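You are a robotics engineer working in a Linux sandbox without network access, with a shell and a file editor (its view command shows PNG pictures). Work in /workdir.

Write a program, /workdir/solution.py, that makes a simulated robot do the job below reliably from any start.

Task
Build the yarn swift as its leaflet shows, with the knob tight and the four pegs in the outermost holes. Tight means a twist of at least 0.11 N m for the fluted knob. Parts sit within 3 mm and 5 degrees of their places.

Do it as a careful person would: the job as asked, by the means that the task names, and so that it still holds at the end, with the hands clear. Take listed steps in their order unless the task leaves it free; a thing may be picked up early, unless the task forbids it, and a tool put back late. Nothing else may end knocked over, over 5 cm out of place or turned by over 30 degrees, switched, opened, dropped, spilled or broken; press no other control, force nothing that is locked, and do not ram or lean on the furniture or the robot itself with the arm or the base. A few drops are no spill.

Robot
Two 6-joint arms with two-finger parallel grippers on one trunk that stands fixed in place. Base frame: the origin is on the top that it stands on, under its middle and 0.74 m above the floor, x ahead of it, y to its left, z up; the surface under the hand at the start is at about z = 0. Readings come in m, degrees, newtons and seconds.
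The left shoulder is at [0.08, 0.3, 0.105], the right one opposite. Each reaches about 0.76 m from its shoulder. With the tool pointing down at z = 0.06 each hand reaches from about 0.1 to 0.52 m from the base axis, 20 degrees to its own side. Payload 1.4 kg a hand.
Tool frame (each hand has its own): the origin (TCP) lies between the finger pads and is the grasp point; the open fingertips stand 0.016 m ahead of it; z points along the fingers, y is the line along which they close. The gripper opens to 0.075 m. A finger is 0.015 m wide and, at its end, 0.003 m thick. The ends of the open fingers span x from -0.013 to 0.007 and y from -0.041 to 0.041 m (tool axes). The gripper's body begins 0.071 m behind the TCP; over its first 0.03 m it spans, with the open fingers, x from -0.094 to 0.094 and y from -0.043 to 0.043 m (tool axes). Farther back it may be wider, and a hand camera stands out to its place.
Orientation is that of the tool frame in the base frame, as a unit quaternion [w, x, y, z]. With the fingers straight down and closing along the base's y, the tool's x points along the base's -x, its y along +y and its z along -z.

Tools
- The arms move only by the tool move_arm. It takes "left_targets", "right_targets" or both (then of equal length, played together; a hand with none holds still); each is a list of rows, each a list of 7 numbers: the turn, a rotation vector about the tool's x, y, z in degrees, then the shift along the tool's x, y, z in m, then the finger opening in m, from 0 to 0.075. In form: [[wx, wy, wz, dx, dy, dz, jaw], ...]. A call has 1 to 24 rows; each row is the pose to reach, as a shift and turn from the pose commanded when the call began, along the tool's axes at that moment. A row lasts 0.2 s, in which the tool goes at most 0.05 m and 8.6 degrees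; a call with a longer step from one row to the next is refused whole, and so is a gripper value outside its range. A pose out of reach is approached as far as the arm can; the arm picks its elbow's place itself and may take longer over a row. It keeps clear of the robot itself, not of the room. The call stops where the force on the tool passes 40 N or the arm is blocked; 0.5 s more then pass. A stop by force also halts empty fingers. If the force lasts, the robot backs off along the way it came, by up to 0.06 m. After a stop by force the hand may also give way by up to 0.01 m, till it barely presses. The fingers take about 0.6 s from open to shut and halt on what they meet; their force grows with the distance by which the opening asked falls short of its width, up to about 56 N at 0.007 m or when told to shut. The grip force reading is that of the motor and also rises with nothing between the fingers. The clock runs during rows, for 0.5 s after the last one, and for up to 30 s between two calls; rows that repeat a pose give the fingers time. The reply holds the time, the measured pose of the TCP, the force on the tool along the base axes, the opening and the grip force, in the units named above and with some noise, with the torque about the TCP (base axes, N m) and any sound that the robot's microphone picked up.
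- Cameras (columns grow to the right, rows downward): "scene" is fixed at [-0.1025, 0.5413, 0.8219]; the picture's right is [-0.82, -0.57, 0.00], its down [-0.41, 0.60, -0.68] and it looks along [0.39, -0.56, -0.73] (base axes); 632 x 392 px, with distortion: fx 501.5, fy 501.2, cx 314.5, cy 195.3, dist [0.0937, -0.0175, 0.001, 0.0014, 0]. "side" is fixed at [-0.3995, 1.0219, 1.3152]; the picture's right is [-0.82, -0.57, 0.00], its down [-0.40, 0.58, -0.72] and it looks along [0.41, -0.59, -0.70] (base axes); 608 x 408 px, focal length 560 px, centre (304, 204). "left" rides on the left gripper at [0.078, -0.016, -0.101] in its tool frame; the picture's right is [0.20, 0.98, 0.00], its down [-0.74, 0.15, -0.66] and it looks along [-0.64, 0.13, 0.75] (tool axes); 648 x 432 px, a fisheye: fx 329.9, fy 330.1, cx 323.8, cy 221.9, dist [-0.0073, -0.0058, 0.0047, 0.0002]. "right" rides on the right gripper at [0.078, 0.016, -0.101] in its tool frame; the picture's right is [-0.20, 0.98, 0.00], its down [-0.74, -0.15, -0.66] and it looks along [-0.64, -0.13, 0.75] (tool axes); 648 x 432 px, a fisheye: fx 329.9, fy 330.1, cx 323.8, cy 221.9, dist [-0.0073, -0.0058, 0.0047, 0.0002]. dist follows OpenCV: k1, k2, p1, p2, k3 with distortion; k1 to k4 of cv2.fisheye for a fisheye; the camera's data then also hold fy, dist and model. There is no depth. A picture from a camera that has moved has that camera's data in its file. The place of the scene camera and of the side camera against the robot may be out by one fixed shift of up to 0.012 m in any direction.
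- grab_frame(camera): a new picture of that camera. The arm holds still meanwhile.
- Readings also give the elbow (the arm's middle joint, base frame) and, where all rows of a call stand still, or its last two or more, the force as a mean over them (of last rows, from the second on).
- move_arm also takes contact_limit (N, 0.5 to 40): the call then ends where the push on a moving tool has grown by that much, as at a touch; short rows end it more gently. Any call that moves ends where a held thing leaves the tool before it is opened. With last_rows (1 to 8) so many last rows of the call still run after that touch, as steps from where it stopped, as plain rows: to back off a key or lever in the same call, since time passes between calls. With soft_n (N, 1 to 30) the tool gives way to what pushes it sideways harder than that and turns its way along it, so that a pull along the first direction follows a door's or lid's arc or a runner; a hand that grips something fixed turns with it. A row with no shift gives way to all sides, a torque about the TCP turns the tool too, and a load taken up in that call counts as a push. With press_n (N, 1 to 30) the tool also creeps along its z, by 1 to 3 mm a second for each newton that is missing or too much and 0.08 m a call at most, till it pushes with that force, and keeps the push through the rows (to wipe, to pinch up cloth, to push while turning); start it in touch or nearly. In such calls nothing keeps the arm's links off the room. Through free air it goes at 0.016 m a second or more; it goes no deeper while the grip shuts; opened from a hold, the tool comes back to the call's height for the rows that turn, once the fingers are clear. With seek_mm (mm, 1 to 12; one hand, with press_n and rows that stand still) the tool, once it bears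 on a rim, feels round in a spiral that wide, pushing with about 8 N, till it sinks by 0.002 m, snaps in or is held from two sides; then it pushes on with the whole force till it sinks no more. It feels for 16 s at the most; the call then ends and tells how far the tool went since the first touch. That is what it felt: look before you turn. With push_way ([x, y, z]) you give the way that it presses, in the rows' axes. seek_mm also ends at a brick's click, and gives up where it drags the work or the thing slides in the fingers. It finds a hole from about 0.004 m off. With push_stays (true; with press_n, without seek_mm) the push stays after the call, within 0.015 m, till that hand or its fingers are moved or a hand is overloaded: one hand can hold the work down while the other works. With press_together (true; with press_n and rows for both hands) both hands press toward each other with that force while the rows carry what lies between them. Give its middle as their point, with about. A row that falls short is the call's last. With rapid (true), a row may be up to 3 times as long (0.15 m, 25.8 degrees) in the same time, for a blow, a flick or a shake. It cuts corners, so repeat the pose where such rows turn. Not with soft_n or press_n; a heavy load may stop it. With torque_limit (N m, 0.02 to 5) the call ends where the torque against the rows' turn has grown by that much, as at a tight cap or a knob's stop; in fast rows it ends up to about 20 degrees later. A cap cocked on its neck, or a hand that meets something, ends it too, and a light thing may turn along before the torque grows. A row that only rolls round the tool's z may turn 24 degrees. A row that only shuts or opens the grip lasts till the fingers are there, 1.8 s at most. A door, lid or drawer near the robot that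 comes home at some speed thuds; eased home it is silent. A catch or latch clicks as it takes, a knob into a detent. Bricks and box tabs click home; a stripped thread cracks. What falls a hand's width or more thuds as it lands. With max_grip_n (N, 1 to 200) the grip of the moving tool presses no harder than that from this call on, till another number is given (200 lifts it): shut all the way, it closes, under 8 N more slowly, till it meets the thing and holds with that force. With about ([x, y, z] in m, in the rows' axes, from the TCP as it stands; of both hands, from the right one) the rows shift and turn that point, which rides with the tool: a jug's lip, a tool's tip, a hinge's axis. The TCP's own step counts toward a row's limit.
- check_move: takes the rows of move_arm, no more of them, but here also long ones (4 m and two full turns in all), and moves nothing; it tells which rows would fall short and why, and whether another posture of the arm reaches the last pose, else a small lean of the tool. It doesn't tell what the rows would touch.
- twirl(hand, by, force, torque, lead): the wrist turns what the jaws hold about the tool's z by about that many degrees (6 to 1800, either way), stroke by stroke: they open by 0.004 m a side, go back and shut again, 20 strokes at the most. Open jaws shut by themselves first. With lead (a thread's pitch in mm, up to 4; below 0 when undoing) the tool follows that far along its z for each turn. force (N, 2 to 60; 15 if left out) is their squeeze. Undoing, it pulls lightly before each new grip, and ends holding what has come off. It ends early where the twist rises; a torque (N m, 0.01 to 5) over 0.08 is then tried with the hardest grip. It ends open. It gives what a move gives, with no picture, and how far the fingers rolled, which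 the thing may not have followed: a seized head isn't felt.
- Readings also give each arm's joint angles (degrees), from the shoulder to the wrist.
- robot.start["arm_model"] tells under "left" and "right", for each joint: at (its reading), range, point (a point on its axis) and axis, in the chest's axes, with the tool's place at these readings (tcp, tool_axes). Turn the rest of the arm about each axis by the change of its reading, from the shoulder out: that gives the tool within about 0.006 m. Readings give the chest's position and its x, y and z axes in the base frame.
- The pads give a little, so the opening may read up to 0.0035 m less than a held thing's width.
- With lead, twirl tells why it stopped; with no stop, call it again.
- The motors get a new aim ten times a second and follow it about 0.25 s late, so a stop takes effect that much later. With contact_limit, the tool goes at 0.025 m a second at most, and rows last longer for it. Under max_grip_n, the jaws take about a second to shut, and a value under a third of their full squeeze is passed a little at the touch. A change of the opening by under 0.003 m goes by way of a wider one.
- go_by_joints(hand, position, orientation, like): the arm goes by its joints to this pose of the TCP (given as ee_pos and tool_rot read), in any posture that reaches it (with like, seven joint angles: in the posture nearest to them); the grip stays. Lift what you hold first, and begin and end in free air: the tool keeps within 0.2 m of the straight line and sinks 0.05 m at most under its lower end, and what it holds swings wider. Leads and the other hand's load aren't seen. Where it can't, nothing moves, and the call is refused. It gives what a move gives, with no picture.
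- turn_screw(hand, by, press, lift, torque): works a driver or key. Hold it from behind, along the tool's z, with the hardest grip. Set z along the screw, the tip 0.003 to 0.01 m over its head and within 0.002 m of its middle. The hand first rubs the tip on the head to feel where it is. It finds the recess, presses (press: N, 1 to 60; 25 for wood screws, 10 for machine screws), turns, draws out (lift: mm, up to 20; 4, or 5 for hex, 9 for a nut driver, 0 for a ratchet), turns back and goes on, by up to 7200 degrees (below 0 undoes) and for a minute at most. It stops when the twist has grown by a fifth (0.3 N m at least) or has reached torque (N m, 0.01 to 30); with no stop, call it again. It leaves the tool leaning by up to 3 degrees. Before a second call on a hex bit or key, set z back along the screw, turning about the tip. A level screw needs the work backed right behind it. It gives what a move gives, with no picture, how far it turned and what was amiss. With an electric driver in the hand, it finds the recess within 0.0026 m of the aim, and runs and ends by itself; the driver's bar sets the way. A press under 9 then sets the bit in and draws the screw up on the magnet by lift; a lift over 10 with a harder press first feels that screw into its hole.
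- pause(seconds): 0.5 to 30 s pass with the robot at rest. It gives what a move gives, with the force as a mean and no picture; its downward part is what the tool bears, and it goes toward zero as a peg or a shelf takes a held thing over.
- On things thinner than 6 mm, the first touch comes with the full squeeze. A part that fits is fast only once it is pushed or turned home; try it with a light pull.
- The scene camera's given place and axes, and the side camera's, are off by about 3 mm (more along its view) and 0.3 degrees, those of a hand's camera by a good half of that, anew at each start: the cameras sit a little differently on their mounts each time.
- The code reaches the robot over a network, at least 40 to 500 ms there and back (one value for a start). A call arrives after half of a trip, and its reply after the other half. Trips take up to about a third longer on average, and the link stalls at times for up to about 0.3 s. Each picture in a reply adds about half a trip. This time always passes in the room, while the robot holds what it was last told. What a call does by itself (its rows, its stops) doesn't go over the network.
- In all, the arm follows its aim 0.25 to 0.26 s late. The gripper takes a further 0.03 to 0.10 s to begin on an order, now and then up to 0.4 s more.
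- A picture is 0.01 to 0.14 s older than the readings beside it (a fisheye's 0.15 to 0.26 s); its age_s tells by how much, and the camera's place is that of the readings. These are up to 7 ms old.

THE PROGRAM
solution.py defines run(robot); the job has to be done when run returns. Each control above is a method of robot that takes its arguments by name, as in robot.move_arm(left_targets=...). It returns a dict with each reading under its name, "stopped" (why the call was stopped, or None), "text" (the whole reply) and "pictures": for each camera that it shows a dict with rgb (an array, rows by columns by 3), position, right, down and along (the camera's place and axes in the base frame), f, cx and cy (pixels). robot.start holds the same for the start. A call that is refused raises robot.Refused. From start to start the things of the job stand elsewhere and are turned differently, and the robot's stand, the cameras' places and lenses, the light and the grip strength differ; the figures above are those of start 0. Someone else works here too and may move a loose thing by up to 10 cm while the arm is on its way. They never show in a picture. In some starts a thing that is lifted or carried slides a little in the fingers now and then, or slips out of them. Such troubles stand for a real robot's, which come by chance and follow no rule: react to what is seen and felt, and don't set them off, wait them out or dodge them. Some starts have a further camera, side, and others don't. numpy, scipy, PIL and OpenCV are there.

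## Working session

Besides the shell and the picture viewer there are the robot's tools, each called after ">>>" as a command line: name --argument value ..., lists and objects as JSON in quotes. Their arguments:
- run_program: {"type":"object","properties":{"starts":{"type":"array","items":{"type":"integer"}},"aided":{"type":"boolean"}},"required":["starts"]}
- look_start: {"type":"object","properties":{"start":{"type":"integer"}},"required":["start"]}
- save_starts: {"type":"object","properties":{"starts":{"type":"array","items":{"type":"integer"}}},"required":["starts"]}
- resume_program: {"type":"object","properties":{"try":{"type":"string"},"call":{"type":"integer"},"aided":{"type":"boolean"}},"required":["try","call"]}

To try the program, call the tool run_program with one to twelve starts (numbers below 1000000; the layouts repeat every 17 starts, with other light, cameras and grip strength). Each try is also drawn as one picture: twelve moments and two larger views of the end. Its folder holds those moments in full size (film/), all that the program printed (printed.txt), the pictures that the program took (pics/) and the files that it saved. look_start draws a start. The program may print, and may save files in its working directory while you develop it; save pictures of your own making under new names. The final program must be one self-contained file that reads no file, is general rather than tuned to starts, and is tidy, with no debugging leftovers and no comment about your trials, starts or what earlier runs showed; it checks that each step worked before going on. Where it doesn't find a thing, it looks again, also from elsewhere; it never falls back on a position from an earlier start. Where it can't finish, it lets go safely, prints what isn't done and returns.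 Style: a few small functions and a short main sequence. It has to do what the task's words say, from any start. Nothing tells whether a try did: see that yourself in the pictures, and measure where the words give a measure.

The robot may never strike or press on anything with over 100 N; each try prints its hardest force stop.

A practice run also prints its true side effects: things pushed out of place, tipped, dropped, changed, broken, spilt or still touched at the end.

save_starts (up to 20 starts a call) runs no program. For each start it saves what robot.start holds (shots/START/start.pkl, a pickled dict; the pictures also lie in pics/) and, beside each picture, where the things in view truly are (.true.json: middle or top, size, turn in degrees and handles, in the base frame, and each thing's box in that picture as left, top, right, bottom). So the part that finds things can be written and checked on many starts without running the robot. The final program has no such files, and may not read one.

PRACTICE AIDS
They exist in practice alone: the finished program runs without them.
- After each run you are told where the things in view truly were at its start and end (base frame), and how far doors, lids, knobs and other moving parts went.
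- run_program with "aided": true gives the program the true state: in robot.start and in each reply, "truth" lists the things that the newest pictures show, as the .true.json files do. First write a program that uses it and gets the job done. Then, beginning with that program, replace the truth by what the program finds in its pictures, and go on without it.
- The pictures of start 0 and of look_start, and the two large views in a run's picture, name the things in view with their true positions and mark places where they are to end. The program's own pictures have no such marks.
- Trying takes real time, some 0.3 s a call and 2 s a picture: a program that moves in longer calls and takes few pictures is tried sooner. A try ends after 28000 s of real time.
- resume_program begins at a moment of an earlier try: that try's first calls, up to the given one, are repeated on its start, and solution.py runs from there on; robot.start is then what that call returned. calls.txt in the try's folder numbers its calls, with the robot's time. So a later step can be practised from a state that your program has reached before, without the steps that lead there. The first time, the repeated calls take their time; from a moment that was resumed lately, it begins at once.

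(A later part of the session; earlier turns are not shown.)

```bash
cd /workdir/dev; cat src/40_search.py; cat src/60_motion.py
```

```text
# ---------------------------------------------------------------- the table from above

CELL = 0.004
GRID_CORNER = np.array([-0.14, -0.9])
GRID = np.stack(np.mgrid[:235, :450], -1) * CELL + GRID_CORNER


def unexplained(view, parts):
    """Where the picture shows something else than the gripper and these parts."""
    camera, covered = view.recall(), np.zeros(view.clear.shape, np.uint8)
    for part in parts:
        seen = inv(camera) @ part.pose
        for solid in part.solids:
            points = apply(seen, solid.outline(origin(inv(seen))))
            if points[:, Z].min() > -0.05:
                cv2.fillPoly(covered, [np.int32(view.pixels(points))], 1)
    return view.clear * (1 - cv2.dilate(covered, np.ones((5, 5))))


def from_above(view, image, height):
    """The image laid out on the grid at a height, and the camera's distance from each cell."""
    points = apply(inv(view.recall()) @ shift(z=height), np.dstack([GRID, 0 * GRID[..., 0]]))
    return sample(image, view.pixels(points)), norm(points, axis=2)


def footprint(solid, yaw, widening):
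    """A mask of the grid cells that a solid covers."""
    size = int((solid.half.max() + widening) / CELL) + 1
    cells = np.dstack([*np.mgrid[-size:size + 1, -size:size + 1] * CELL, np.zeros((2 * size + 1,) * 2)])
    return np.float32(solid.distance(apply(turn(Z, -yaw), cells) * [1, 1, 0] + solid.middle) < widening)


def likely_places(part, views, known, count=8):
    """The poses on the table where the pictures have the part's colour in the part's shape."""
    solid = next(solid for solid in part.solids if solid.colour)
    total = np.zeros(GRID.shape[:2] + (3,), np.float32)
    for view in views:
        layers = np.dstack([likeness(solid.colour, view.tones), likeness("table", view.tones), view.clear])
        laid, distance = from_above(view, layers * unexplained(view, known)[..., None], solid.middle[Z])
        total += laid / distance[..., None] ** 3
    colour, table, _ = np.moveaxis(total / (total[..., 2:] + 0.5), -1, 0)
    yaws = np.arange(0, 180, 3) if solid.half[X] > solid.half[Y] else [0]
    scores = []
    for yaw in yaws:
        inside, around = footprint(solid, yaw, 0), footprint(solid, yaw, 0.02)
        around -= np.pad(inside, (len(around) - len(inside)) // 2)
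        scores.append(cv2.filter2D(colour, -1, inside / inside.sum())
                      + cv2.filter2D(table - colour, -1, 0.5 * around / around.sum()))
    best, places = np.max(scores, 0), []
    for _ in range(count):
        cell = np.unravel_index(np.argmax(best), best.shape)
        if best[cell] < 0.55:
            break
        places.append(shift(*GRID[cell]) @ turn(Z, yaws[np.argmax([score[cell] for score in scores])]))
        offsets = apply(inv(places[-1]), np.dstack([GRID, 0 * best]))
        best[(abs(offsets[..., :2]) < np.clip(solid.half[:2] * 0.5, 0.025, None)).all(-1)] = 0
    return places


def distance_map(mask):
    """The distance of each grid cell from a mask; below zero inside it."""
    outside, inside = (cv2.distanceTransform(np.uint8(cells), cv2.DIST_L2, 5) for cells in (mask == 0, mask))
    return np.clip((outside - inside) * CELL, -1, 1)


def at_cells(grid_map, points):
    cell = np.clip(np.int32((points[..., :2] - GRID_CORNER) / CELL + 0.5), 0, np.array(GRID.shape[:2]) - 1)
    return grid_map[cell[..., X], cell[..., Y]]


def opened(mask, size):
    return cv2.morphologyEx(np.uint8(mask), cv2.MORPH_OPEN, np.ones((size, size))) > 0


class Room:
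    """All that is not part of the kit: walls, low things, and leaflets that stand leaning back."""

    LEVELS = (0.0, 0.06, 0.12)
    LEAN = np.radians(24)

    def __init__(self, views, parts, middle):
        free, seen = np.zeros((3,) + GRID.shape[:2], bool), np.zeros(GRID.shape[:2], bool)
        for view in views:
            shown = unexplained(view, parts)
            layers = np.dstack([shown * likeness("table", view.tones), cv2.erode(shown, np.ones((5, 5)))])
            for k, height in enumerate(self.LEVELS):
                laid, distance = from_above(view, layers, height)
                laid = (laid > 0.5) & (distance < 0.9)[..., None]
                free[k:] |= laid[..., 0]
                seen |= laid[..., 1] & (k == 0)
        on_table, beyond = self.extent(opened(free[0], 7))
        by_the_robot = (GRID[..., X] < 0.13) & (abs(GRID[..., Y]) < 0.43)
        things = ~free & seen & on_table & ~by_the_robot
        self.walls, self.tall = distance_map(beyond), distance_map(opened(things[2], 7))
        self.low = [distance_map(opened(level & (self.tall > CELL), size)) for level, size in zip(things, (3, 7))]
        nearest = (self.tall < 0) & (norm(GRID - middle[:2], axis=2) < at_cells(self.tall, middle) + 0.02)
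        back = (GRID[nearest] - middle[:2]).sum(0)
        self.back = np.r_[back / (norm(back) + 1e-9), 0]

    @staticmethod
    def extent(table):
        """The table's area, and what lies beyond it on the sides where the robot does not stand."""
        hull = cv2.convexHull(cv2.findNonZero(np.uint8(table)))
        corners, beyond = GRID[hull[:, 0, 1], hull[:, 0, 0]], np.zeros(table.shape, bool)
        for normal in ring(1, 180)[:, :2]:
            if normal[X] > -0.2:
                beyond |= GRID @ normal > (corners @ normal).max()
        return cv2.fillConvexPoly(np.uint8(0 * table), hull, 1) > 0, beyond

    def distance(self, points):
        upright = points - points[..., Z:] * np.tan(self.LEAN) * self.back
        nearest = np.maximum(at_cells(self.tall, points), at_cells(self.tall, upright) * np.cos(self.LEAN))
        for outline, top in zip(self.low, self.LEVELS[1:]):
            nearest = np.minimum(nearest, np.maximum(at_cells(outline, points), points[..., Z] - top))
        return np.minimum(nearest, at_cells(self.walls, points))


class World:
    """The robot and the parts, as far as they are known."""

    LYING = spread(10, 10, 0.2, 0.1, 0.1, 3)

    def __init__(self, start):
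        self.belief = Belief()
        self.table = Frame(self.belief, None)
        self.arms = [Arm(self.table, name, start) for name in ("left", "right")]
        kinds = ["foot", "lower arm", "upper arm", "block", "spacer", "washer", "knob"] + 4 * ["peg"]
        self.parts = [Part(self.belief, kind) for kind in kinds]
        self.foot, self.lower, self.upper, self.block, self.spacer, self.washer, self.knob = self.parts[:7]
        self.pegs = self.parts[7:]
        for peg, x in zip(self.pegs, BLOCK_HOLES):
            peg.reset(self.block, shift(x, 0, 0.009), spread(0.3, 0.3, 0.2, 0.7, 0.7))
        self.room = None

    def known(self):
        return [part for part in self.parts if part.rides_on(self.table)]

    def riders(self, part):
        return [other for other in self.parts if other.rides_on(part)]

    def base_of(self, part):
        """The thing on the table that a part lies in or on, or else the part itself."""
        return part if part.parent is self.table else self.base_of(part.parent)

    def return_to_now(self):
        for arm in self.arms:
            arm.take(arm.latest)

    def map_room(self, views):
        self.room = Room(views, self.known(), origin(self.foot.pose))
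        self.return_to_now()

    def try_place(self, part, pose, views, deviation):
        """Fits a part to the pictures, beginning at this pose; gives the share of its outline seen."""
        part.reset(self.table, pose, deviation + spread(rz=20 * (part is self.knob)))
        counts = np.zeros(2)
        distances = np.array([norm(origin(view.recall()) - origin(pose)) for view in views])
        for k in np.argsort(distances):
            weight = (distances.min() / distances[k]) ** 2
            counts += weight * support(digest(self.belief, views[k], self.riders(part), self.known()))
        return counts[0] / (counts[1] + 5)

    def find(self, part, views):
        """Looks for a part on the table in these pictures; tells whether it is there."""
        before = self.belief.save()
        part.reset(None, np.eye(4), spread())
        saved, trials = self.belief.save(), []
        for pose in likely_places(part, views, self.known()):
            trials.append((self.try_place(part, pose, views, self.LYING), self.belief.save()))
            self.belief.restore(saved)
            if trials[-1][0] > 0.85:
                break
        self.debug = [(round(t[0], 2)) for t in trials]
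        share, state = max(trials, key=lambda trial: trial[0], default=(0, saved))
        self.belief.restore(state if share > 0.55 else before)
        self.return_to_now()
        return share > 0.55

    def second_guess(self, part, view, steps, deviation):
        """If a part fits a picture badly, moves it by the step, in its parent's axes, that fits clearly better."""
        view.recall()
        saved, best = self.belief.save(), (-1, None)
        for k, step in enumerate([np.eye(4), *steps]):
            self.belief.restore(saved)
            part.offset = step @ part.offset
            part.jostle(deviation * (k > 0))
            guess = self.belief.save()
            agreeing, expected = support(fit_outlines(self.belief, view, self.riders(part), self.known(), 10))
            score = agreeing / (expected + 2) + 0.12 * (k == 0) - 0.001 * k
            best = max(best, (score, guess), key=lambda pair: pair[0])
            if score > 0.92:
                break
        self.debug = k, best[0]
        self.belief.restore(best[1])

    def tell_arms_apart(self, views):
        """The middle hole of the lower arm lies deep, in its notch; that of the upper arm lies on top."""
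        def votes():
            count, holes = 0, (self.lower.shapes[1], self.upper.shapes[1])
            for view in views:
                view.recall()
                saved = self.belief.save()
                traces = fit_outlines(self.belief, view, [self.lower, self.upper], self.known(), 4)
                count += sum(trace.agrees().sum() for trace in traces if trace.shape in holes)
                self.belief.restore(saved)
            return count

        def swap():
            self.lower, self.upper = self.upper, self.lower
            self.lower.become("lower arm")
            self.upper.become("upper arm")

        first = votes()
        swap()
        second = votes()
        self.debug = first, second
        if second < first:
            swap()
        self.return_to_now()


# ---------------------------------------------------------------- moving an arm

SLIDES = sorted(((depth, pitch) for depth in (0, 0.003, 0.006, 0.01, -0.004) for pitch in range(-16, 17, 4)),
                key=lambda slide: np.hypot(1000 * slide[0], slide[1]))


class Hand:
    """Moves one arm. Goals are true poses of the tool; the commands make up for its errors and its lag."""

    def __init__(self, robot, world, arm):
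        self.robot, self.world, self.arm = robot, world, arm
        self.command, self.bias = arm.joints, np.zeros(6)
        self.jaw = self.width = 0.075
        self.table_tone, self.view, self.traces, self.parked = None, None, [], False

    @property
    def pose(self):
        return self.arm.tool.pose

    @property
    def load(self):
        return next((part for part in self.world.parts if part.parent is self.arm.tool), None)

    def send(self, joints, **options):
        """One call with a row for each set of joint angles. Gives the reason if it ended early."""
        steps = inv(link_poses(self.command)[-1]) @ link_poses(joints)[-1]
        rows = [[*np.roll(to_twist(step), 3).tolist(), self.jaw] for step in steps]
        reply = self.robot.move_arm(**{self.arm.name + "_targets": rows}, **options)
        self.arm.note(self.arm.read_tool(reply))
        self.width, self.parked = reply[self.arm.name + "_gripper_width"], False
        stopped = reply["stopped"] or next((key for key in reply if "out of reach" in key), None)
        self.command = self.arm.joints if stopped else joints[-1]
        return stopped

    def follow(self, tools, pace=1.0, **options):
        """Goes through poses that lie close together. Gives the reason if it ended early."""
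        aims = self.arm.readings_at(tools) + self.bias
        if np.isnan(aims).any():
            raise Trouble(f"a pose is out of the {self.arm.name} arm's reach")
        joints = np.vstack([self.command, np.clip(aims, JOINT_LOW - 1, JOINT_HIGH + 1)])
        poses = link_poses(joints)[-1]
        steps = np.array([to_twist(step) for step in inv(poses[:-1]) @ poses[1:]])
        effort = np.maximum(norm(steps[:, :3], axis=1) / 0.035, norm(steps[:, 3:], axis=1) / 7) / pace
        gone = np.r_[0, np.cumsum(effort + 1e-9)]
        stops = np.r_[np.linspace(0, gone[-1], int(gone[-1]) + 2)[1:], gone[-1], gone[-1]]
        rows = np.stack([np.interp(stops, gone, angles) for angles in joints.T], 1)
        for call in np.array_split(rows, (len(rows) + 23) // 24):
            if stopped := self.send(call, **options):
                return stopped

    def pass_by(self, postures, pace=1.0):
        corners = np.vstack([posture_of(self.arm, self.pose), postures])
        if stopped := self.follow(tool_at(self.arm, between(corners, 20)), pace):
            raise Trouble(f"the {self.arm.name} arm was stopped: {stopped}")

    def glide(self, goal, pace=0.4):
        self.pass_by(posture_of(self.arm, goal), pace)

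    def settle(self, goal, tolerance, tip=(0, 0, 0)):
        """Goes straight to a pose and works off the lag till the tip, a point that rides with the tool, is there."""
        for _ in range(6):
            self.glide(goal)
            if norm((apply(self.pose, [tip]) - apply(goal, [tip])) * [1, 1, 0.6]) < tolerance:
                break
            self.bias = np.clip(self.bias + 0.7 * (self.arm.readings_at(goal) - self.arm.joints), -3, 3)

    def rise(self, height):
        """Goes straight up by this much, or as far as the arm reaches."""
        tools = shift(z=np.linspace(0, height, 20)) @ self.pose
        joints = self.arm.readings_at(tools)
        reached = np.cumprod(((joints > JOINT_LOW - 1) & (joints < JOINT_HIGH + 1)).all(1)) > 0
        if reached.any():
            self.follow(tools[reached], 0.4)

    def travel(self, goal, jaw=None):
        """Goes to a pose by a free path."""
        part, load = self.load, None
        if part is None:
            self.jaw, self.bias = self.jaw if jaw is None else jaw, np.zeros(6)
        else:
            load = moved(part.offset, balls_of(part))
        space = Space(self.world, self.arm, [part] if part else [])
        path = plan_path(space, self.pose, goal, self.width if part else self.jaw, load)
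        if path is None:
            raise Trouble(f"the {self.arm.name} arm finds no free path")
        corners, margin = path
        self.pass_by(corners, (0.6 if part else 1) * margin / ROOMY)

    def park(self):
        if not self.parked:
            self.arm.park = choose_park(self.world, self.arm)
            self.travel(tool_at(self.arm, self.arm.park))
            self.parked = True

    def set_jaw(self, jaw):
        self.jaw = jaw
        self.send(np.tile(self.command, (3, 1)))

    def snap(self):
        picture = self.robot.grab_frame(camera=self.arm.name)["pictures"][self.arm.name]
        view = View(self.arm, picture, self.width, self.table_tone)
        self.table_tone = view.table
        self.arm.note(view.read_tool)
        return view

    def look(self):
        """Takes in a new picture, allowing for a slide of the part in the hand."""
        world, self.view = self.world, self.snap()
        if part := self.load:
            part.jostle(spread(0.2, 0.05, 0.2, 0.1, 0.2, 0.1))
            slides = [shift(*-depth * self.pose[Z, :3]) @ turn(Y, pitch) for depth, pitch in SLIDES]
            world.second_guess(part, self.view, slides, spread(1.5, 0.3, 1.5, 0.7, 2, 0.7))
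        self.traces = digest(world.belief, self.view, world.known(), world.known())

    def saw(self, part, least=0.45):
        """Whether the last picture showed the part where it is thought to be, as far as it was in view."""
        return part not in doubtful(self.traces, least)


# ---------------------------------------------------------------- looking for the parts

HOME = np.array([0, 0.17, 0.21, 0, 20, 0])
SURVEY = np.array([[-5, 0.17, 0.21, -15, 20, 0], [-30, 0.17, 0.168, 15, 3, 0], [-55, 0.17, 0.21, 15, 20, 0],
                   [-80, 0.17, 0.168, -15, 3, 0], [0, 0.17, 0.168, 15, 3, 0], [0, 0.17, 0.21, 45, 20, 0]])


def mirrored(arm, postures):
    return postures * [arm.side, 1, 1, arm.side, 1, arm.side]


def survey(world, hands):
    """Draws both hands up and in, looks over the table with each, and finds the parts and the walls."""
    for hand in hands:
        bearing, distance = posture_of(hand.arm, hand.pose)[:2]
        hand.jaw = 0.0
        hand.pass_by([[bearing, distance - 0.04, 0.19, 0, 20, 0], HOME + [bearing, 0, 0, 0, 0, 0], HOME])
    views = []
    for hand in hands:
        for posture in mirrored(hand.arm, SURVEY):
            hand.pass_by(posture)
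            views.append(hand.snap())
        hand.pass_by(HOME)
    missing = [part for part in world.parts[:7] if not world.find(part, views)]
    for part in missing:
        world.map_room(views)
        search(world, hands, part, views, origin(world.foot.pose))
    world.tell_arms_apart(views)
    world.map_room(views)


def ready(hands, arm):
    """The hand of this arm, after the other one has made way."""
    for hand in hands:
        if hand.arm is not arm:
            hand.park()
    return next(hand for hand in hands if hand.arm is arm)


def search(world, hands, part, views, place):
    """Takes further pictures, first of this place and then all around, till the part is found."""
    near_first = sorted(hands, key=lambda hand: norm(origin(hand.arm.stand) - place))
    for arm in [hand.arm for hand in hands if hand.load] or [hand.arm for hand in near_first]:
        bearing, distance = posture_of(arm, shift(*place))[:2]
        near = [[bearing + aside, np.clip(distance - 0.1, 0.17, 0.36), 0.17, 0, 12, 0] for aside in (0, 25, -25)]
        around = [[bearing, 0.25, 0.2, 0, 20, 0] for bearing in (0, -35, 35, -70, 70)]
        for tool in tool_at(arm, near + around):
            hand = ready(hands, arm)
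            if Space(world, arm, [hand.load] if hand.load else []).margin(tool[None], hand.width)[0] > 0.01:
                hand.travel(tool)
                hand.look()
                views.append(hand.view)
                if world.find(part, views):
                    return
    raise Trouble(f"the {part.kind} is not to be found")
```

```bash
cd /workdir/dev; cat src/50_plan.py
```

```text
# ---------------------------------------------------------------- free space and paths

FINGER_BALLS = np.array([[0, 1, 9, 6], [-3, 3, -2, 9], [-8, 6, -17, 13], [-8, 10, -38, 16],
                         [-30, 10, -36, 16], [-10, 12, -60, 18], [-42, 12, -58, 18]]) / 1000
HAND_BALLS = np.array([[x, y, -74, 24] for x in (-10, -44, -74) for y in (-22, 22)]
                      + [[-44, 0, -112, 40], [-44, 0, -160, 45], [35, 0, -112, 22]]) / 1000
LINK_BALLS = {1: np.array([[0, 0, z, 42] for z in (80, 140, 200, 264)]) / 1000,
              2: np.array([[x, 0, 60, 45] for x in (60, 120, 180, 245)]) / 1000,
              3: np.array([[40, 0, -20, 45], [66, 0, -74, 45]]) / 1000}
FIXTURES = [(shift(), drum(None, 0.052, 0, 0.045)), (shift(), drum(None, 0.03, 0, 1))] + [
    (shift(0.06, y), solid) for y in (0.3, -0.3)
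    for solid in (Solid(None, 0.075, 0.2, 0, 0.02, 0.005), drum(None, 0.055, 0, 0.15))]
FEASIBLE, ROOMY, AMPLE = 0.003, 0.02, 0.025
METRES_PER_DEGREE = 0.002


def balls_of(part):
    """Balls that fill a part, as rows of centre and radius."""
    if part.kind == "peg":
        return np.array([[0, 0, z, 0.008] for z in np.linspace(0.008, 0.115, 7)])
    length, width, height = part.solids[0].half
    if length > width:
        return np.array([[x, y, height, height] for x in np.linspace(-0.21, 0.21, 22) for y in (-0.007, 0.007)])
    return np.array([[x, y, 0.01, 0.01] for radius in np.arange(width - 0.01, 0, -0.03)
                     for x, y, _ in ring(radius, 4 + int(radius / 0.004))])


def moved(poses, balls):
    centres = apply(poses, balls[:, :3])
    return np.concatenate([centres, np.broadcast_to(balls[:, 3:], centres.shape[:-1] + (1,))], -1)


def robot_balls(arm, tools, jaw):
    """The balls of the hand and those of the other links, for these poses of the tool."""
    fingers = FINGER_BALLS + [0, jaw / 2, 0, 0]
    hand = np.vstack([fingers, fingers * [1, -1, 1, 1], HAND_BALLS, [*origin(arm.mount), 0.028]])
    links = link_poses(arm.readings_at(tools) + arm.errors())
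    return moved(tools, hand), np.concatenate([moved(arm.base.pose @ links[k], balls)
                                               for k, balls in LINK_BALLS.items()], -2)


def gaps(these, those):
    """The least distance between two sets of balls."""
    squares = ((these[..., :, None, :3] - those[..., None, :, :3]) ** 2).sum(-1)
    return (np.sqrt(squares) - these[..., :, None, 3] - those[..., None, :, 3]).min((-1, -2))


class Space:
    """What one arm has to keep clear of: all that rises above the floor, but for the skipped parts."""

    def __init__(self, world, arm, skip=(), floor=-1.0):
        self.arm, self.room, self.floor = arm, world.room, floor
        solids = FIXTURES + [(part.pose, solid) for part in world.known() for solid in part.solids
                             if not any(part.rides_on(other) for other in skip)]
        self.solids = []
        for pose, solid in solids:
            middle, half = apply(pose, [solid.middle])[0], abs(pose[:3, :3]) @ solid.half
            if middle[Z] + half[Z] > floor:
                self.solids.append((inv(pose), solid, middle - half, middle + half))
        other = next(other for other in world.arms if other is not arm)
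        self.other = np.vstack(robot_balls(other, tool_at(other, other.park), 0.06))

    def clearance(self, balls):
        """The least distance of each set of balls from all obstacles, up to what is ample."""
        flat = balls.reshape(-1, 4)
        centres, radii = flat[:, :3], flat[:, 3]
        nearest = self.room.distance(centres) if self.room else np.ones(len(flat))
        if self.floor < 0:
            nearest = np.minimum(nearest, centres[:, Z])
        reach, height = radii + AMPLE, centres[:, Z] - radii - AMPLE
        for seen, solid, low, high in self.solids:
            near = np.flatnonzero(height < high[Z])
            near = near[(abs(centres[near, :2] - (low + high)[:2] / 2) < (high - low)[:2] / 2 + reach[near, None]).all(1)]
            nearest[near] = np.minimum(nearest[near], solid.distance(apply(seen, centres[near])))
        low, high = self.other[:, :3].min(0) - 0.045, self.other[:, :3].max(0) + 0.045
        near = np.flatnonzero(((centres > low - reach[:, None]) & (centres < high + reach[:, None])).all(1))
        nearest[near] = np.minimum(nearest[near], gaps(flat[near, None] * [1, 1, 1, 0], self.other))
        return np.minimum((nearest - radii).reshape(balls.shape[:-1]).min(-1), AMPLE)

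    def margin(self, tools, jaw, load=None):
        """How far these tool poses are from a joint's limit or from touching something.
        The load is given as balls."""
        joints = self.arm.readings_at(tools)
        spare = np.nan_to_num(np.minimum(joints - JOINT_LOW, JOINT_HIGH - joints).min(-1), nan=-60)
        margin = (spare - 1) * METRES_PER_DEGREE
        reached = spare > -5
        hand, links = robot_balls(self.arm, tools[reached], jaw)
        own = gaps(hand[:, -1:], links[:, :3])
        if load is not None:
            load = np.broadcast_to(load, tools.shape[:-2] + load.shape[-2:])[reached]
            hand, own = np.concatenate([hand, load], 1), np.minimum(own, gaps(load, links[:, :4]))
        free = np.minimum(self.clearance(np.concatenate([hand, links[:, 2:]], 1)), own)
        margin[reached] = np.minimum(margin[reached], free)
        return margin


def posture_of(arm, tool):
    """Bearing, distance and height of the tool from the shoulder, and its heading, tilt and lean."""
    x, y, _ = origin(tool) - origin(arm.stand)
    heading, pitch, lean = Rotation.from_matrix((tool @ DOWN)[:3, :3]).as_euler("ZYX", degrees=True)
    bearing = angle_of(y, x)
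    return np.array([bearing, np.hypot(x, y), origin(tool)[Z], wrap(heading - bearing), -pitch, lean])


def tool_at(arm, postures):
    bearing, distance, height, heading, tilt, lean = np.moveaxis(np.asarray(postures, float), -1, 0)
    return (shift(*origin(arm.stand)[:2]) @ turn(Z, bearing) @ shift(distance, 0, height)
            @ turn(Z, heading) @ turn(Y, -tilt) @ turn(X, lean) @ DOWN)


POSTURE_METRES = np.array([0.006, 1, 1, 0.003, 0.003, 0.003])


def between(corners, count):
    """Postures along the straight pieces from corner to corner."""
    share = np.arange(1, count + 1)[:, None] / count
    pieces = corners[..., :-1, None, :] * (1 - share) + corners[..., 1:, None, :] * share
    return pieces.reshape(corners.shape[:-2] + (-1, 6))


class Passage:
    """The search for a free path between two poses: a tree grows from each end till the two meet."""

    def __init__(self, space, start, goal, jaw, load):
        self.space, self.jaw, self.load = space, jaw, load
        self.ends = np.array([posture_of(space.arm, start), posture_of(space.arm, goal)])
        self.at_ends, self.random = self.margin(self.ends), np.random.default_rng(0)

    def margin(self, postures):
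        tools = tool_at(self.space.arm, postures)
        return self.space.margin(tools, self.jaw, None if self.load is None else moved(tools, self.load))

    def advance(self, starts, goals, wanted, longest=9.0):
        """How far each straight piece keeps the wanted margin, as a share. Near a cramped end less is wanted."""
        lengths = norm((goals - starts) * POSTURE_METRES, axis=1)
        counts = np.int32(lengths / 0.012) + 1
        piece, step = np.nonzero(np.arange(counts.max()) < np.minimum(counts, longest / 0.012)[:, None])
        shares = (step + 1) / counts[piece]
        postures = starts[piece] + shares[:, None] * (goals - starts)[piece]
        from_ends = norm((postures[:, None] - self.ends) * POSTURE_METRES, axis=2)
        blocked = self.margin(postures) < np.minimum((self.at_ends - 0.002 + 0.1 * from_ends).min(1), wanted)
        reached = np.minimum(longest / 0.012 // 1 / counts, 1)
        np.minimum.at(reached, piece[blocked], (step / counts[piece])[blocked])
        return reached

    def grow(self, tree, aims, wanted, longest):
        """Extends a tree, a list of paths from its end, toward the aims. Gives the new paths."""
        tips = np.array([path[-1] for path in tree])
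        nearest = norm((aims[:, None] - tips) * POSTURE_METRES, axis=2).argmin(1)
        shares = self.advance(tips[nearest], aims, wanted, longest)
        paths = [tree[k] + [aim + (1 - share) * (tips[k] - aim)] for k, aim, share in zip(nearest, aims, shares)]
        tree += [path for path, share in zip(paths, shares) if share > 0]
        return paths, shares

    def search(self, wanted, rounds):
        trees = [[[end]] for end in self.ends]
        low = [self.ends[:, 0].min() - 40, 0.1, 0.05, -120, -10, -20]
        high = [self.ends[:, 0].max() + 40, 0.55, 0.34, 120, 45, 20]
        for k in range(rounds):
            own = self.ends[k % 2]
            aims = own + (self.random.uniform(low, high, (40, 6)) - own) * self.random.random((40, 6)) ** 0.5
            paths, _ = self.grow(trees[k % 2], aims, wanted, 0.15)
            others, shares = self.grow(trees[1 - k % 2], np.array([path[-1] for path in paths]), wanted, 0.6)
            found = [np.array(path + other[-2::-1]) for path, other, share in zip(paths, others, shares) if share == 1]
            if found:
                return min(found, key=length_of)[::1 - 2 * (k % 2)]

    def shorten(self, corners, wanted):
        for _ in range(5):
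            path = np.vstack([corners[:1], between(corners, 4)])
            first, last = np.sort(self.random.integers(len(path), size=(2, 30)), 0)
            free = self.advance(path[first], path[last], wanted) == 1
            kept = np.arange(len(path)) % 4 == 0
            cuts = [np.vstack([path[:i][kept[:i]], path[[i, j]], path[j + 1:][kept[j + 1:]]])
                    for i, j in zip(first[free], last[free])]
            corners = min([corners] + cuts, key=lambda cut: length_of(cut) + 0.01 * len(cut))
        return corners


def length_of(corners):
    return norm(np.diff(corners, axis=0) * POSTURE_METRES, axis=1).sum()


def plan_path(space, start, goal, jaw, load=None):
    """The corners of a free path and its margin, as roomy as one is found; None if there is none."""
    passage = Passage(space, start, goal, jaw, load)
    if passage.advance(passage.ends[:1], passage.ends[1:], ROOMY) == 1:
        return passage.ends[1:], ROOMY
    for wanted, rounds in ((ROOMY, 20), (0.013, 40), (0.007, 160)):
        corners = passage.search(wanted, rounds)
        if corners is not None:
            return passage.shorten(corners, wanted)[1:], wanted
    return None


# ---------------------------------------------------------------- grips and routes

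class Handling:
    """How a kind of part is held: the grips on it, best first, and the turns that leave it the same."""

    def __init__(self, width, height, opening, lift, offsets=(0.0,), tilts=(10, 20, 0, 30), step=15):
        self.width, self.opening, self.lift = width, opening, lift
        self.grips = np.array([shift(x, 0, height) @ turn(Y, -tilt) @ DOWN for x in offsets for tilt in tilts])
        self.dislike = 0.001 * np.add.outer(2 * np.arange(len(offsets)), np.arange(len(tilts))).ravel()
        self.turns = turn(Z, np.arange(0, 360, step))

    def fits(self, width):
        return -0.005 < width - self.width < 0.0025


BAR = Handling(0.0337, 0.018, 0.06, 0.05, (0.032, -0.034, -0.048), (10, 0, 20, -10, 30, -20), 180)
HANDLING = {"lower arm": BAR, "upper arm": BAR,
            "foot": Handling(0.01, 0.074, 0.04, 0.04),
            "spacer": Handling(0.0476, 0.018, 0.074, 0.05),
            "washer": Handling(0.0372, 0.0175, 0.064, 0.05),
            "knob": Handling(0.036, 0.02, 0.062, 0.05),
            "peg": Handling(0.0208, 0.115, 0.042, 0.035, tilts=(20, 15, 25, 10, 30))}
STACK = {"spacer": 0.026, "lower arm": 0.048, "upper arm": 0.048, "washer": 0.068, "knob": 0.085}


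class Seat:
    """A place for a part: its pose in a parent, and how high above it the part begins to slide in."""

    def __init__(self, parent, offset, entry):
        self.parent, self.offset, self.entry = parent, offset, entry
        self.hover = max(entry + 0.016, 0.032)

    @property
    def pose(self):
        return self.parent.pose @ self.offset


def seat_of(part):
    return Seat(part.parent, part.offset, HANDLING[part.kind].lift - 0.016)


def table_seat(world, pose):
    return Seat(world.table, pose, 0.02)


def bolt_seat(world, part, heading=0.0):
    """The place of a part on the bolt. The upper arm lies across the lower one."""
    height = STACK[part.kind]
    if part is world.upper:
        return Seat(world.lower, turn(Z, 90), BOLT_TOP - height)
    return Seat(world.foot, shift(z=height) @ turn(Z, heading - heading_of(world.foot.pose)), BOLT_TOP - height)


def hole_seats(world, places):
    return [Seat(bar, shift(x, 0, 0.005), 0.015) for bar in (world.lower, world.upper) for x in places]


def rate(world, arm, part, seats, loaded, grips):
    """Margins for taking a part from seats or, if loaded, for putting it there; by seat, grip and turn."""
    handling, bulky = HANDLING[part.kind], part.kind != "peg"
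    poses = np.array([seat.pose for seat in seats])[:, None, None] @ handling.turns
    skip = [part, world.foot] if bulky and seats[0].parent.rides_on(world.foot) else [part]
    space, margin = Space(world, arm, skip, floor=origin(poses)[..., Z].min() + 0.003), ROOMY
    for rise in (seats[0].hover, 0):
        tools = shift(z=rise) @ poses @ grips[:, None]
        load = moved(shift(z=rise) @ poses, balls_of(part)) if loaded and bulky else None
        margin = np.minimum(margin, space.margin(tools, handling.opening, load))
    return margin - 0.001 * (np.nan_to_num(arm.readings_at(tools)[..., 5]) / 90) ** 2


def rate_both(world, part, seats, loaded):
    """The margins with the best turn, by arm, seat and grip."""
    grips = HANDLING[part.kind].grips
    return np.array([rate(world, arm, part, seats, loaded, grips).max(2) for arm in world.arms])


def swing_of(arm, tools):
    """The heading of the tool, counted on as the arm has to turn it."""
    x, y, _ = np.moveaxis(origin(tools) - origin(arm.stand), -1, 0)
    return angle_of(y, x) + wrap(angle_of(-tools[..., X, Y], tools[..., Y, Y]) - angle_of(y, x))


class Moves:
    """All ways to take a part to some seats, laid out by arm, seat, grip, turn in taking and turn in putting."""

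    def __init__(self, world, part, seats):
        self.world, self.part, self.seats, self.handling = world, part, seats, HANDLING[part.kind]
        self.arms = [arm for arm in world.arms if part.parent is arm.tool]
        if self.arms:
            self.grips, self.turns, self.least = inv(part.offset)[None], np.eye(4)[None], 0
            self.taking = np.full((1, 1, 1, 1, 1), ROOMY)
        else:
            self.arms, self.grips, self.turns, self.least = world.arms, self.handling.grips, self.handling.turns, FEASIBLE
            self.taking = self.rate([seat_of(part)], False)[..., None]
        self.putting = self.rate(seats, True)[:, :, :, None]
        starts = part.pose @ self.turns @ self.grips[:, None]
        self.ends = np.array([seat.pose for seat in seats])[:, None, None] @ self.handling.turns @ self.grips[:, None]
        self.swing = np.array([swing_of(arm, self.ends)[:, :, None] - swing_of(arm, starts)[..., None]
                               for arm in self.arms])
        self.margin = np.minimum(self.taking, self.putting)
        if self.handling is BAR:
            self.margin = np.minimum(self.margin, ROOMY * ramp(abs(self.swing), 220, 100))

    def rate(self, seats, loaded):
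        return np.array([rate(self.world, arm, self.part, seats, loaded, self.grips) for arm in self.arms])

    def roominess(self):
        """The best margin. A way with a stop in between is never roomy, least of all for a long part."""
        with_a_stop = min(self.taking.max(), self.putting.max(), 0.002 if self.handling is BAR else 0.006)
        return max(self.margin.max(), with_a_stop)

    def best(self, onward, whim):
        """The roomiest move that has a free path, as arm, grip, seat and turn there."""
        margin = np.minimum(self.margin, np.reshape(onward, (-1, 1, 1, 1)))
        score = margin + 0.1 * (self.taking + self.putting) - 5e-6 * abs(self.swing)
        score -= self.handling.dislike[:len(self.grips), None, None]
        score += whim * np.random.default_rng(int(1e4 * whim)).random(self.putting.shape)
        score[margin < self.least] = -1
        for _ in range(4):
            a, s, g, t, u = best = np.unravel_index(np.argmax(score), score.shape)
            grip, seat = self.turns[t] @ self.grips[g], self.seats[s]
            if score[best] > -1 and self.has_path(self.arms[a], grip, shift(z=seat.hover) @ self.ends[s, g, u]):
                return self.arms[a], grip, seat, self.handling.turns[u] @ inv(self.turns[t])
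            score[a][abs(self.swing[a] - self.swing[best]) < 45] = -1

    def has_path(self, arm, grip, goal):
        start = shift(z=self.handling.lift * (self.part.parent is not arm.tool)) @ self.part.pose @ grip
        load = moved(inv(grip), balls_of(self.part))
        return plan_path(Space(self.world, arm, [self.part]), start, goal, self.handling.width, load) is not None


def stopovers(world, part):
    """Free places where a part can be put down on the way, to be taken anew or by the other hand."""
    if part.kind == "peg":
        seats = hole_seats(world, BAR_HOLES[2:])
        seats += [Seat(world.block, shift(x, 0, 0.009), 0.015) for x in BLOCK_HOLES]
        return [seat for seat in seats
                if all(norm(origin(seat.pose) - origin(peg.pose)) > 0.02 for peg in world.pegs if peg is not part)]
    yaws = np.arange(0, 180, 15) if HANDLING[part.kind] is BAR else [0]
    poses = (shift(*np.mgrid[0.2:0.45:0.04, -0.4:0.41:0.04])[:, :, None] @ turn(Z, yaws)).reshape(-1, 4, 4)
    clear = Space(world, world.arms[0], [part], floor=0.003).clearance(moved(poses, balls_of(part)))
    poses = np.random.default_rng(0).permutation(poses[clear >= min(ROOMY, clear.max())])[:80]
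    return [table_seat(world, pose) for pose in poses]


def plan_move(world, part, goals, whim):
    """The next move of a part: to a goal, or else to a stopover. After a failure some whim makes for
    another choice."""
    move = goals and Moves(world, part, goals).best(ROOMY, whim)
    if not move and (stops := stopovers(world, part)):
        onward = ROOMY
        if goals:
            putting = rate_both(world, part, goals, True).max(1, keepdims=True)
            onward = np.minimum(rate_both(world, part, stops, False), putting).max((0, 2))
        move = Moves(world, part, stops).best(onward, whim)
    if not move:
        raise Trouble(f"no hand can bring the {part.kind} to its place")
    return move


def unease(margins):
    return (1 - np.minimum(margins, ROOMY) / ROOMY) ** 3


def site_unease(world, site):
    """How cramped the steps that follow are, if the foot stands so that the lower arm has this pose."""
    saved, margins = world.belief.save(), []
    if norm(origin(site) - origin(world.foot.pose)) > 0.01:
        margins.append(Moves(world, world.foot, [table_seat(world, site)]).roominess())
    world.foot.offset = site
    for part in (world.lower, world.upper, world.washer, world.knob):
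        seat = bolt_seat(world, part, heading_of(site))
        margins.append(Moves(world, part, [seat]).roominess())
        part.parent, part.offset = seat.parent, seat.offset
    putting = rate_both(world, world.pegs[0], hole_seats(world, BAR_HOLES[:2]), True)
    taking = np.hstack([rate_both(world, peg, [seat_of(peg)], False) for peg in world.pegs])
    direct = np.sort(np.minimum(taking[:, :, None], putting[:, None]).max((0, 3)), axis=0)[-2]
    margins += list(np.maximum(direct, np.minimum(putting.max((0, 2)), 2 * FEASIBLE)))
    world.belief.restore(saved)
    world.margins = margins
    return unease(np.array(margins)).sum()


def choose_site(world):
    """Where the foot should stand and how the lower arm should point, so that the cross fits in and all
    can be reached. The foot stays where it is if that leaves enough room."""
    steps, headings = np.mgrid[-10:11, -10:11].reshape(2, -1).T * 0.015, np.arange(0, 180, 5)
    sites = shift(*(origin(world.foot.pose)[:2] + steps).T)[:, None] @ turn(Z, headings)
    cross = np.vstack(moved(shift(z=0.048) @ turn(Z, [0, 90]), balls_of(world.lower)))[::3]
    balls = moved(sites[:, :18], np.vstack([cross, balls_of(world.foot)[:21]]))
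    room = Space(world, world.arms[0], [world.foot], floor=0.003).clearance(balls)
    for part in (world.washer, world.knob):
        room = np.minimum(room, norm(balls[..., :2] - origin(part.pose)[:2], axis=-1).min(-1) - 0.025)
    points = apply(sites[:, :18], [[0, 0, 0], [0.2, 0, 0], [-0.2, 0, 0], [0, 0.2, 0], [0, -0.2, 0]])
    reach = np.min([norm(points[..., :2] - origin(arm.stand)[:2], axis=-1) for arm in world.arms], 0)
    way = norm(steps, axis=1)
    cost = 0.15 * (way > 0) + 2 * way + 0.1 * (way > 0.046)
    guess = unease(room) + unease([0.45, 0.505, 0.505, 0.505, 0.505] - reach).sum(-1)
    guess, best = np.tile(guess + cost[:, None], 2), (np.inf, None)
    for _ in range(60):
        k, h = np.unravel_index(np.argmin(guess), guess.shape)
        if best[0] < guess[k, h] + 0.05:
            break
        best = min(best, (site_unease(world, sites[k, h]) + cost[k], sites[k, h]), key=lambda pair: pair[0])
        guess[np.ix_(norm(steps - steps[k], axis=1) < 0.025, abs(wrap(2 * (headings - headings[h]))) < 15)] += 0.05
        guess[k, h] = np.inf
    world.debug = best[0], _
    return best[1]


def choose_park(world, arm):
    """A posture out of the way, as far to the arm's own side as there is room."""
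    postures = np.array([[arm.side * bearing, 0.17, 0.2, 0, 30, 0] for bearing in range(-30, 61, 5)])
    margins = Space(world, arm).margin(tool_at(arm, postures), 0.06)
    return postures[np.argmax(np.minimum(margins, ROOMY) + 1e-5 * np.arange(len(margins)))]
```

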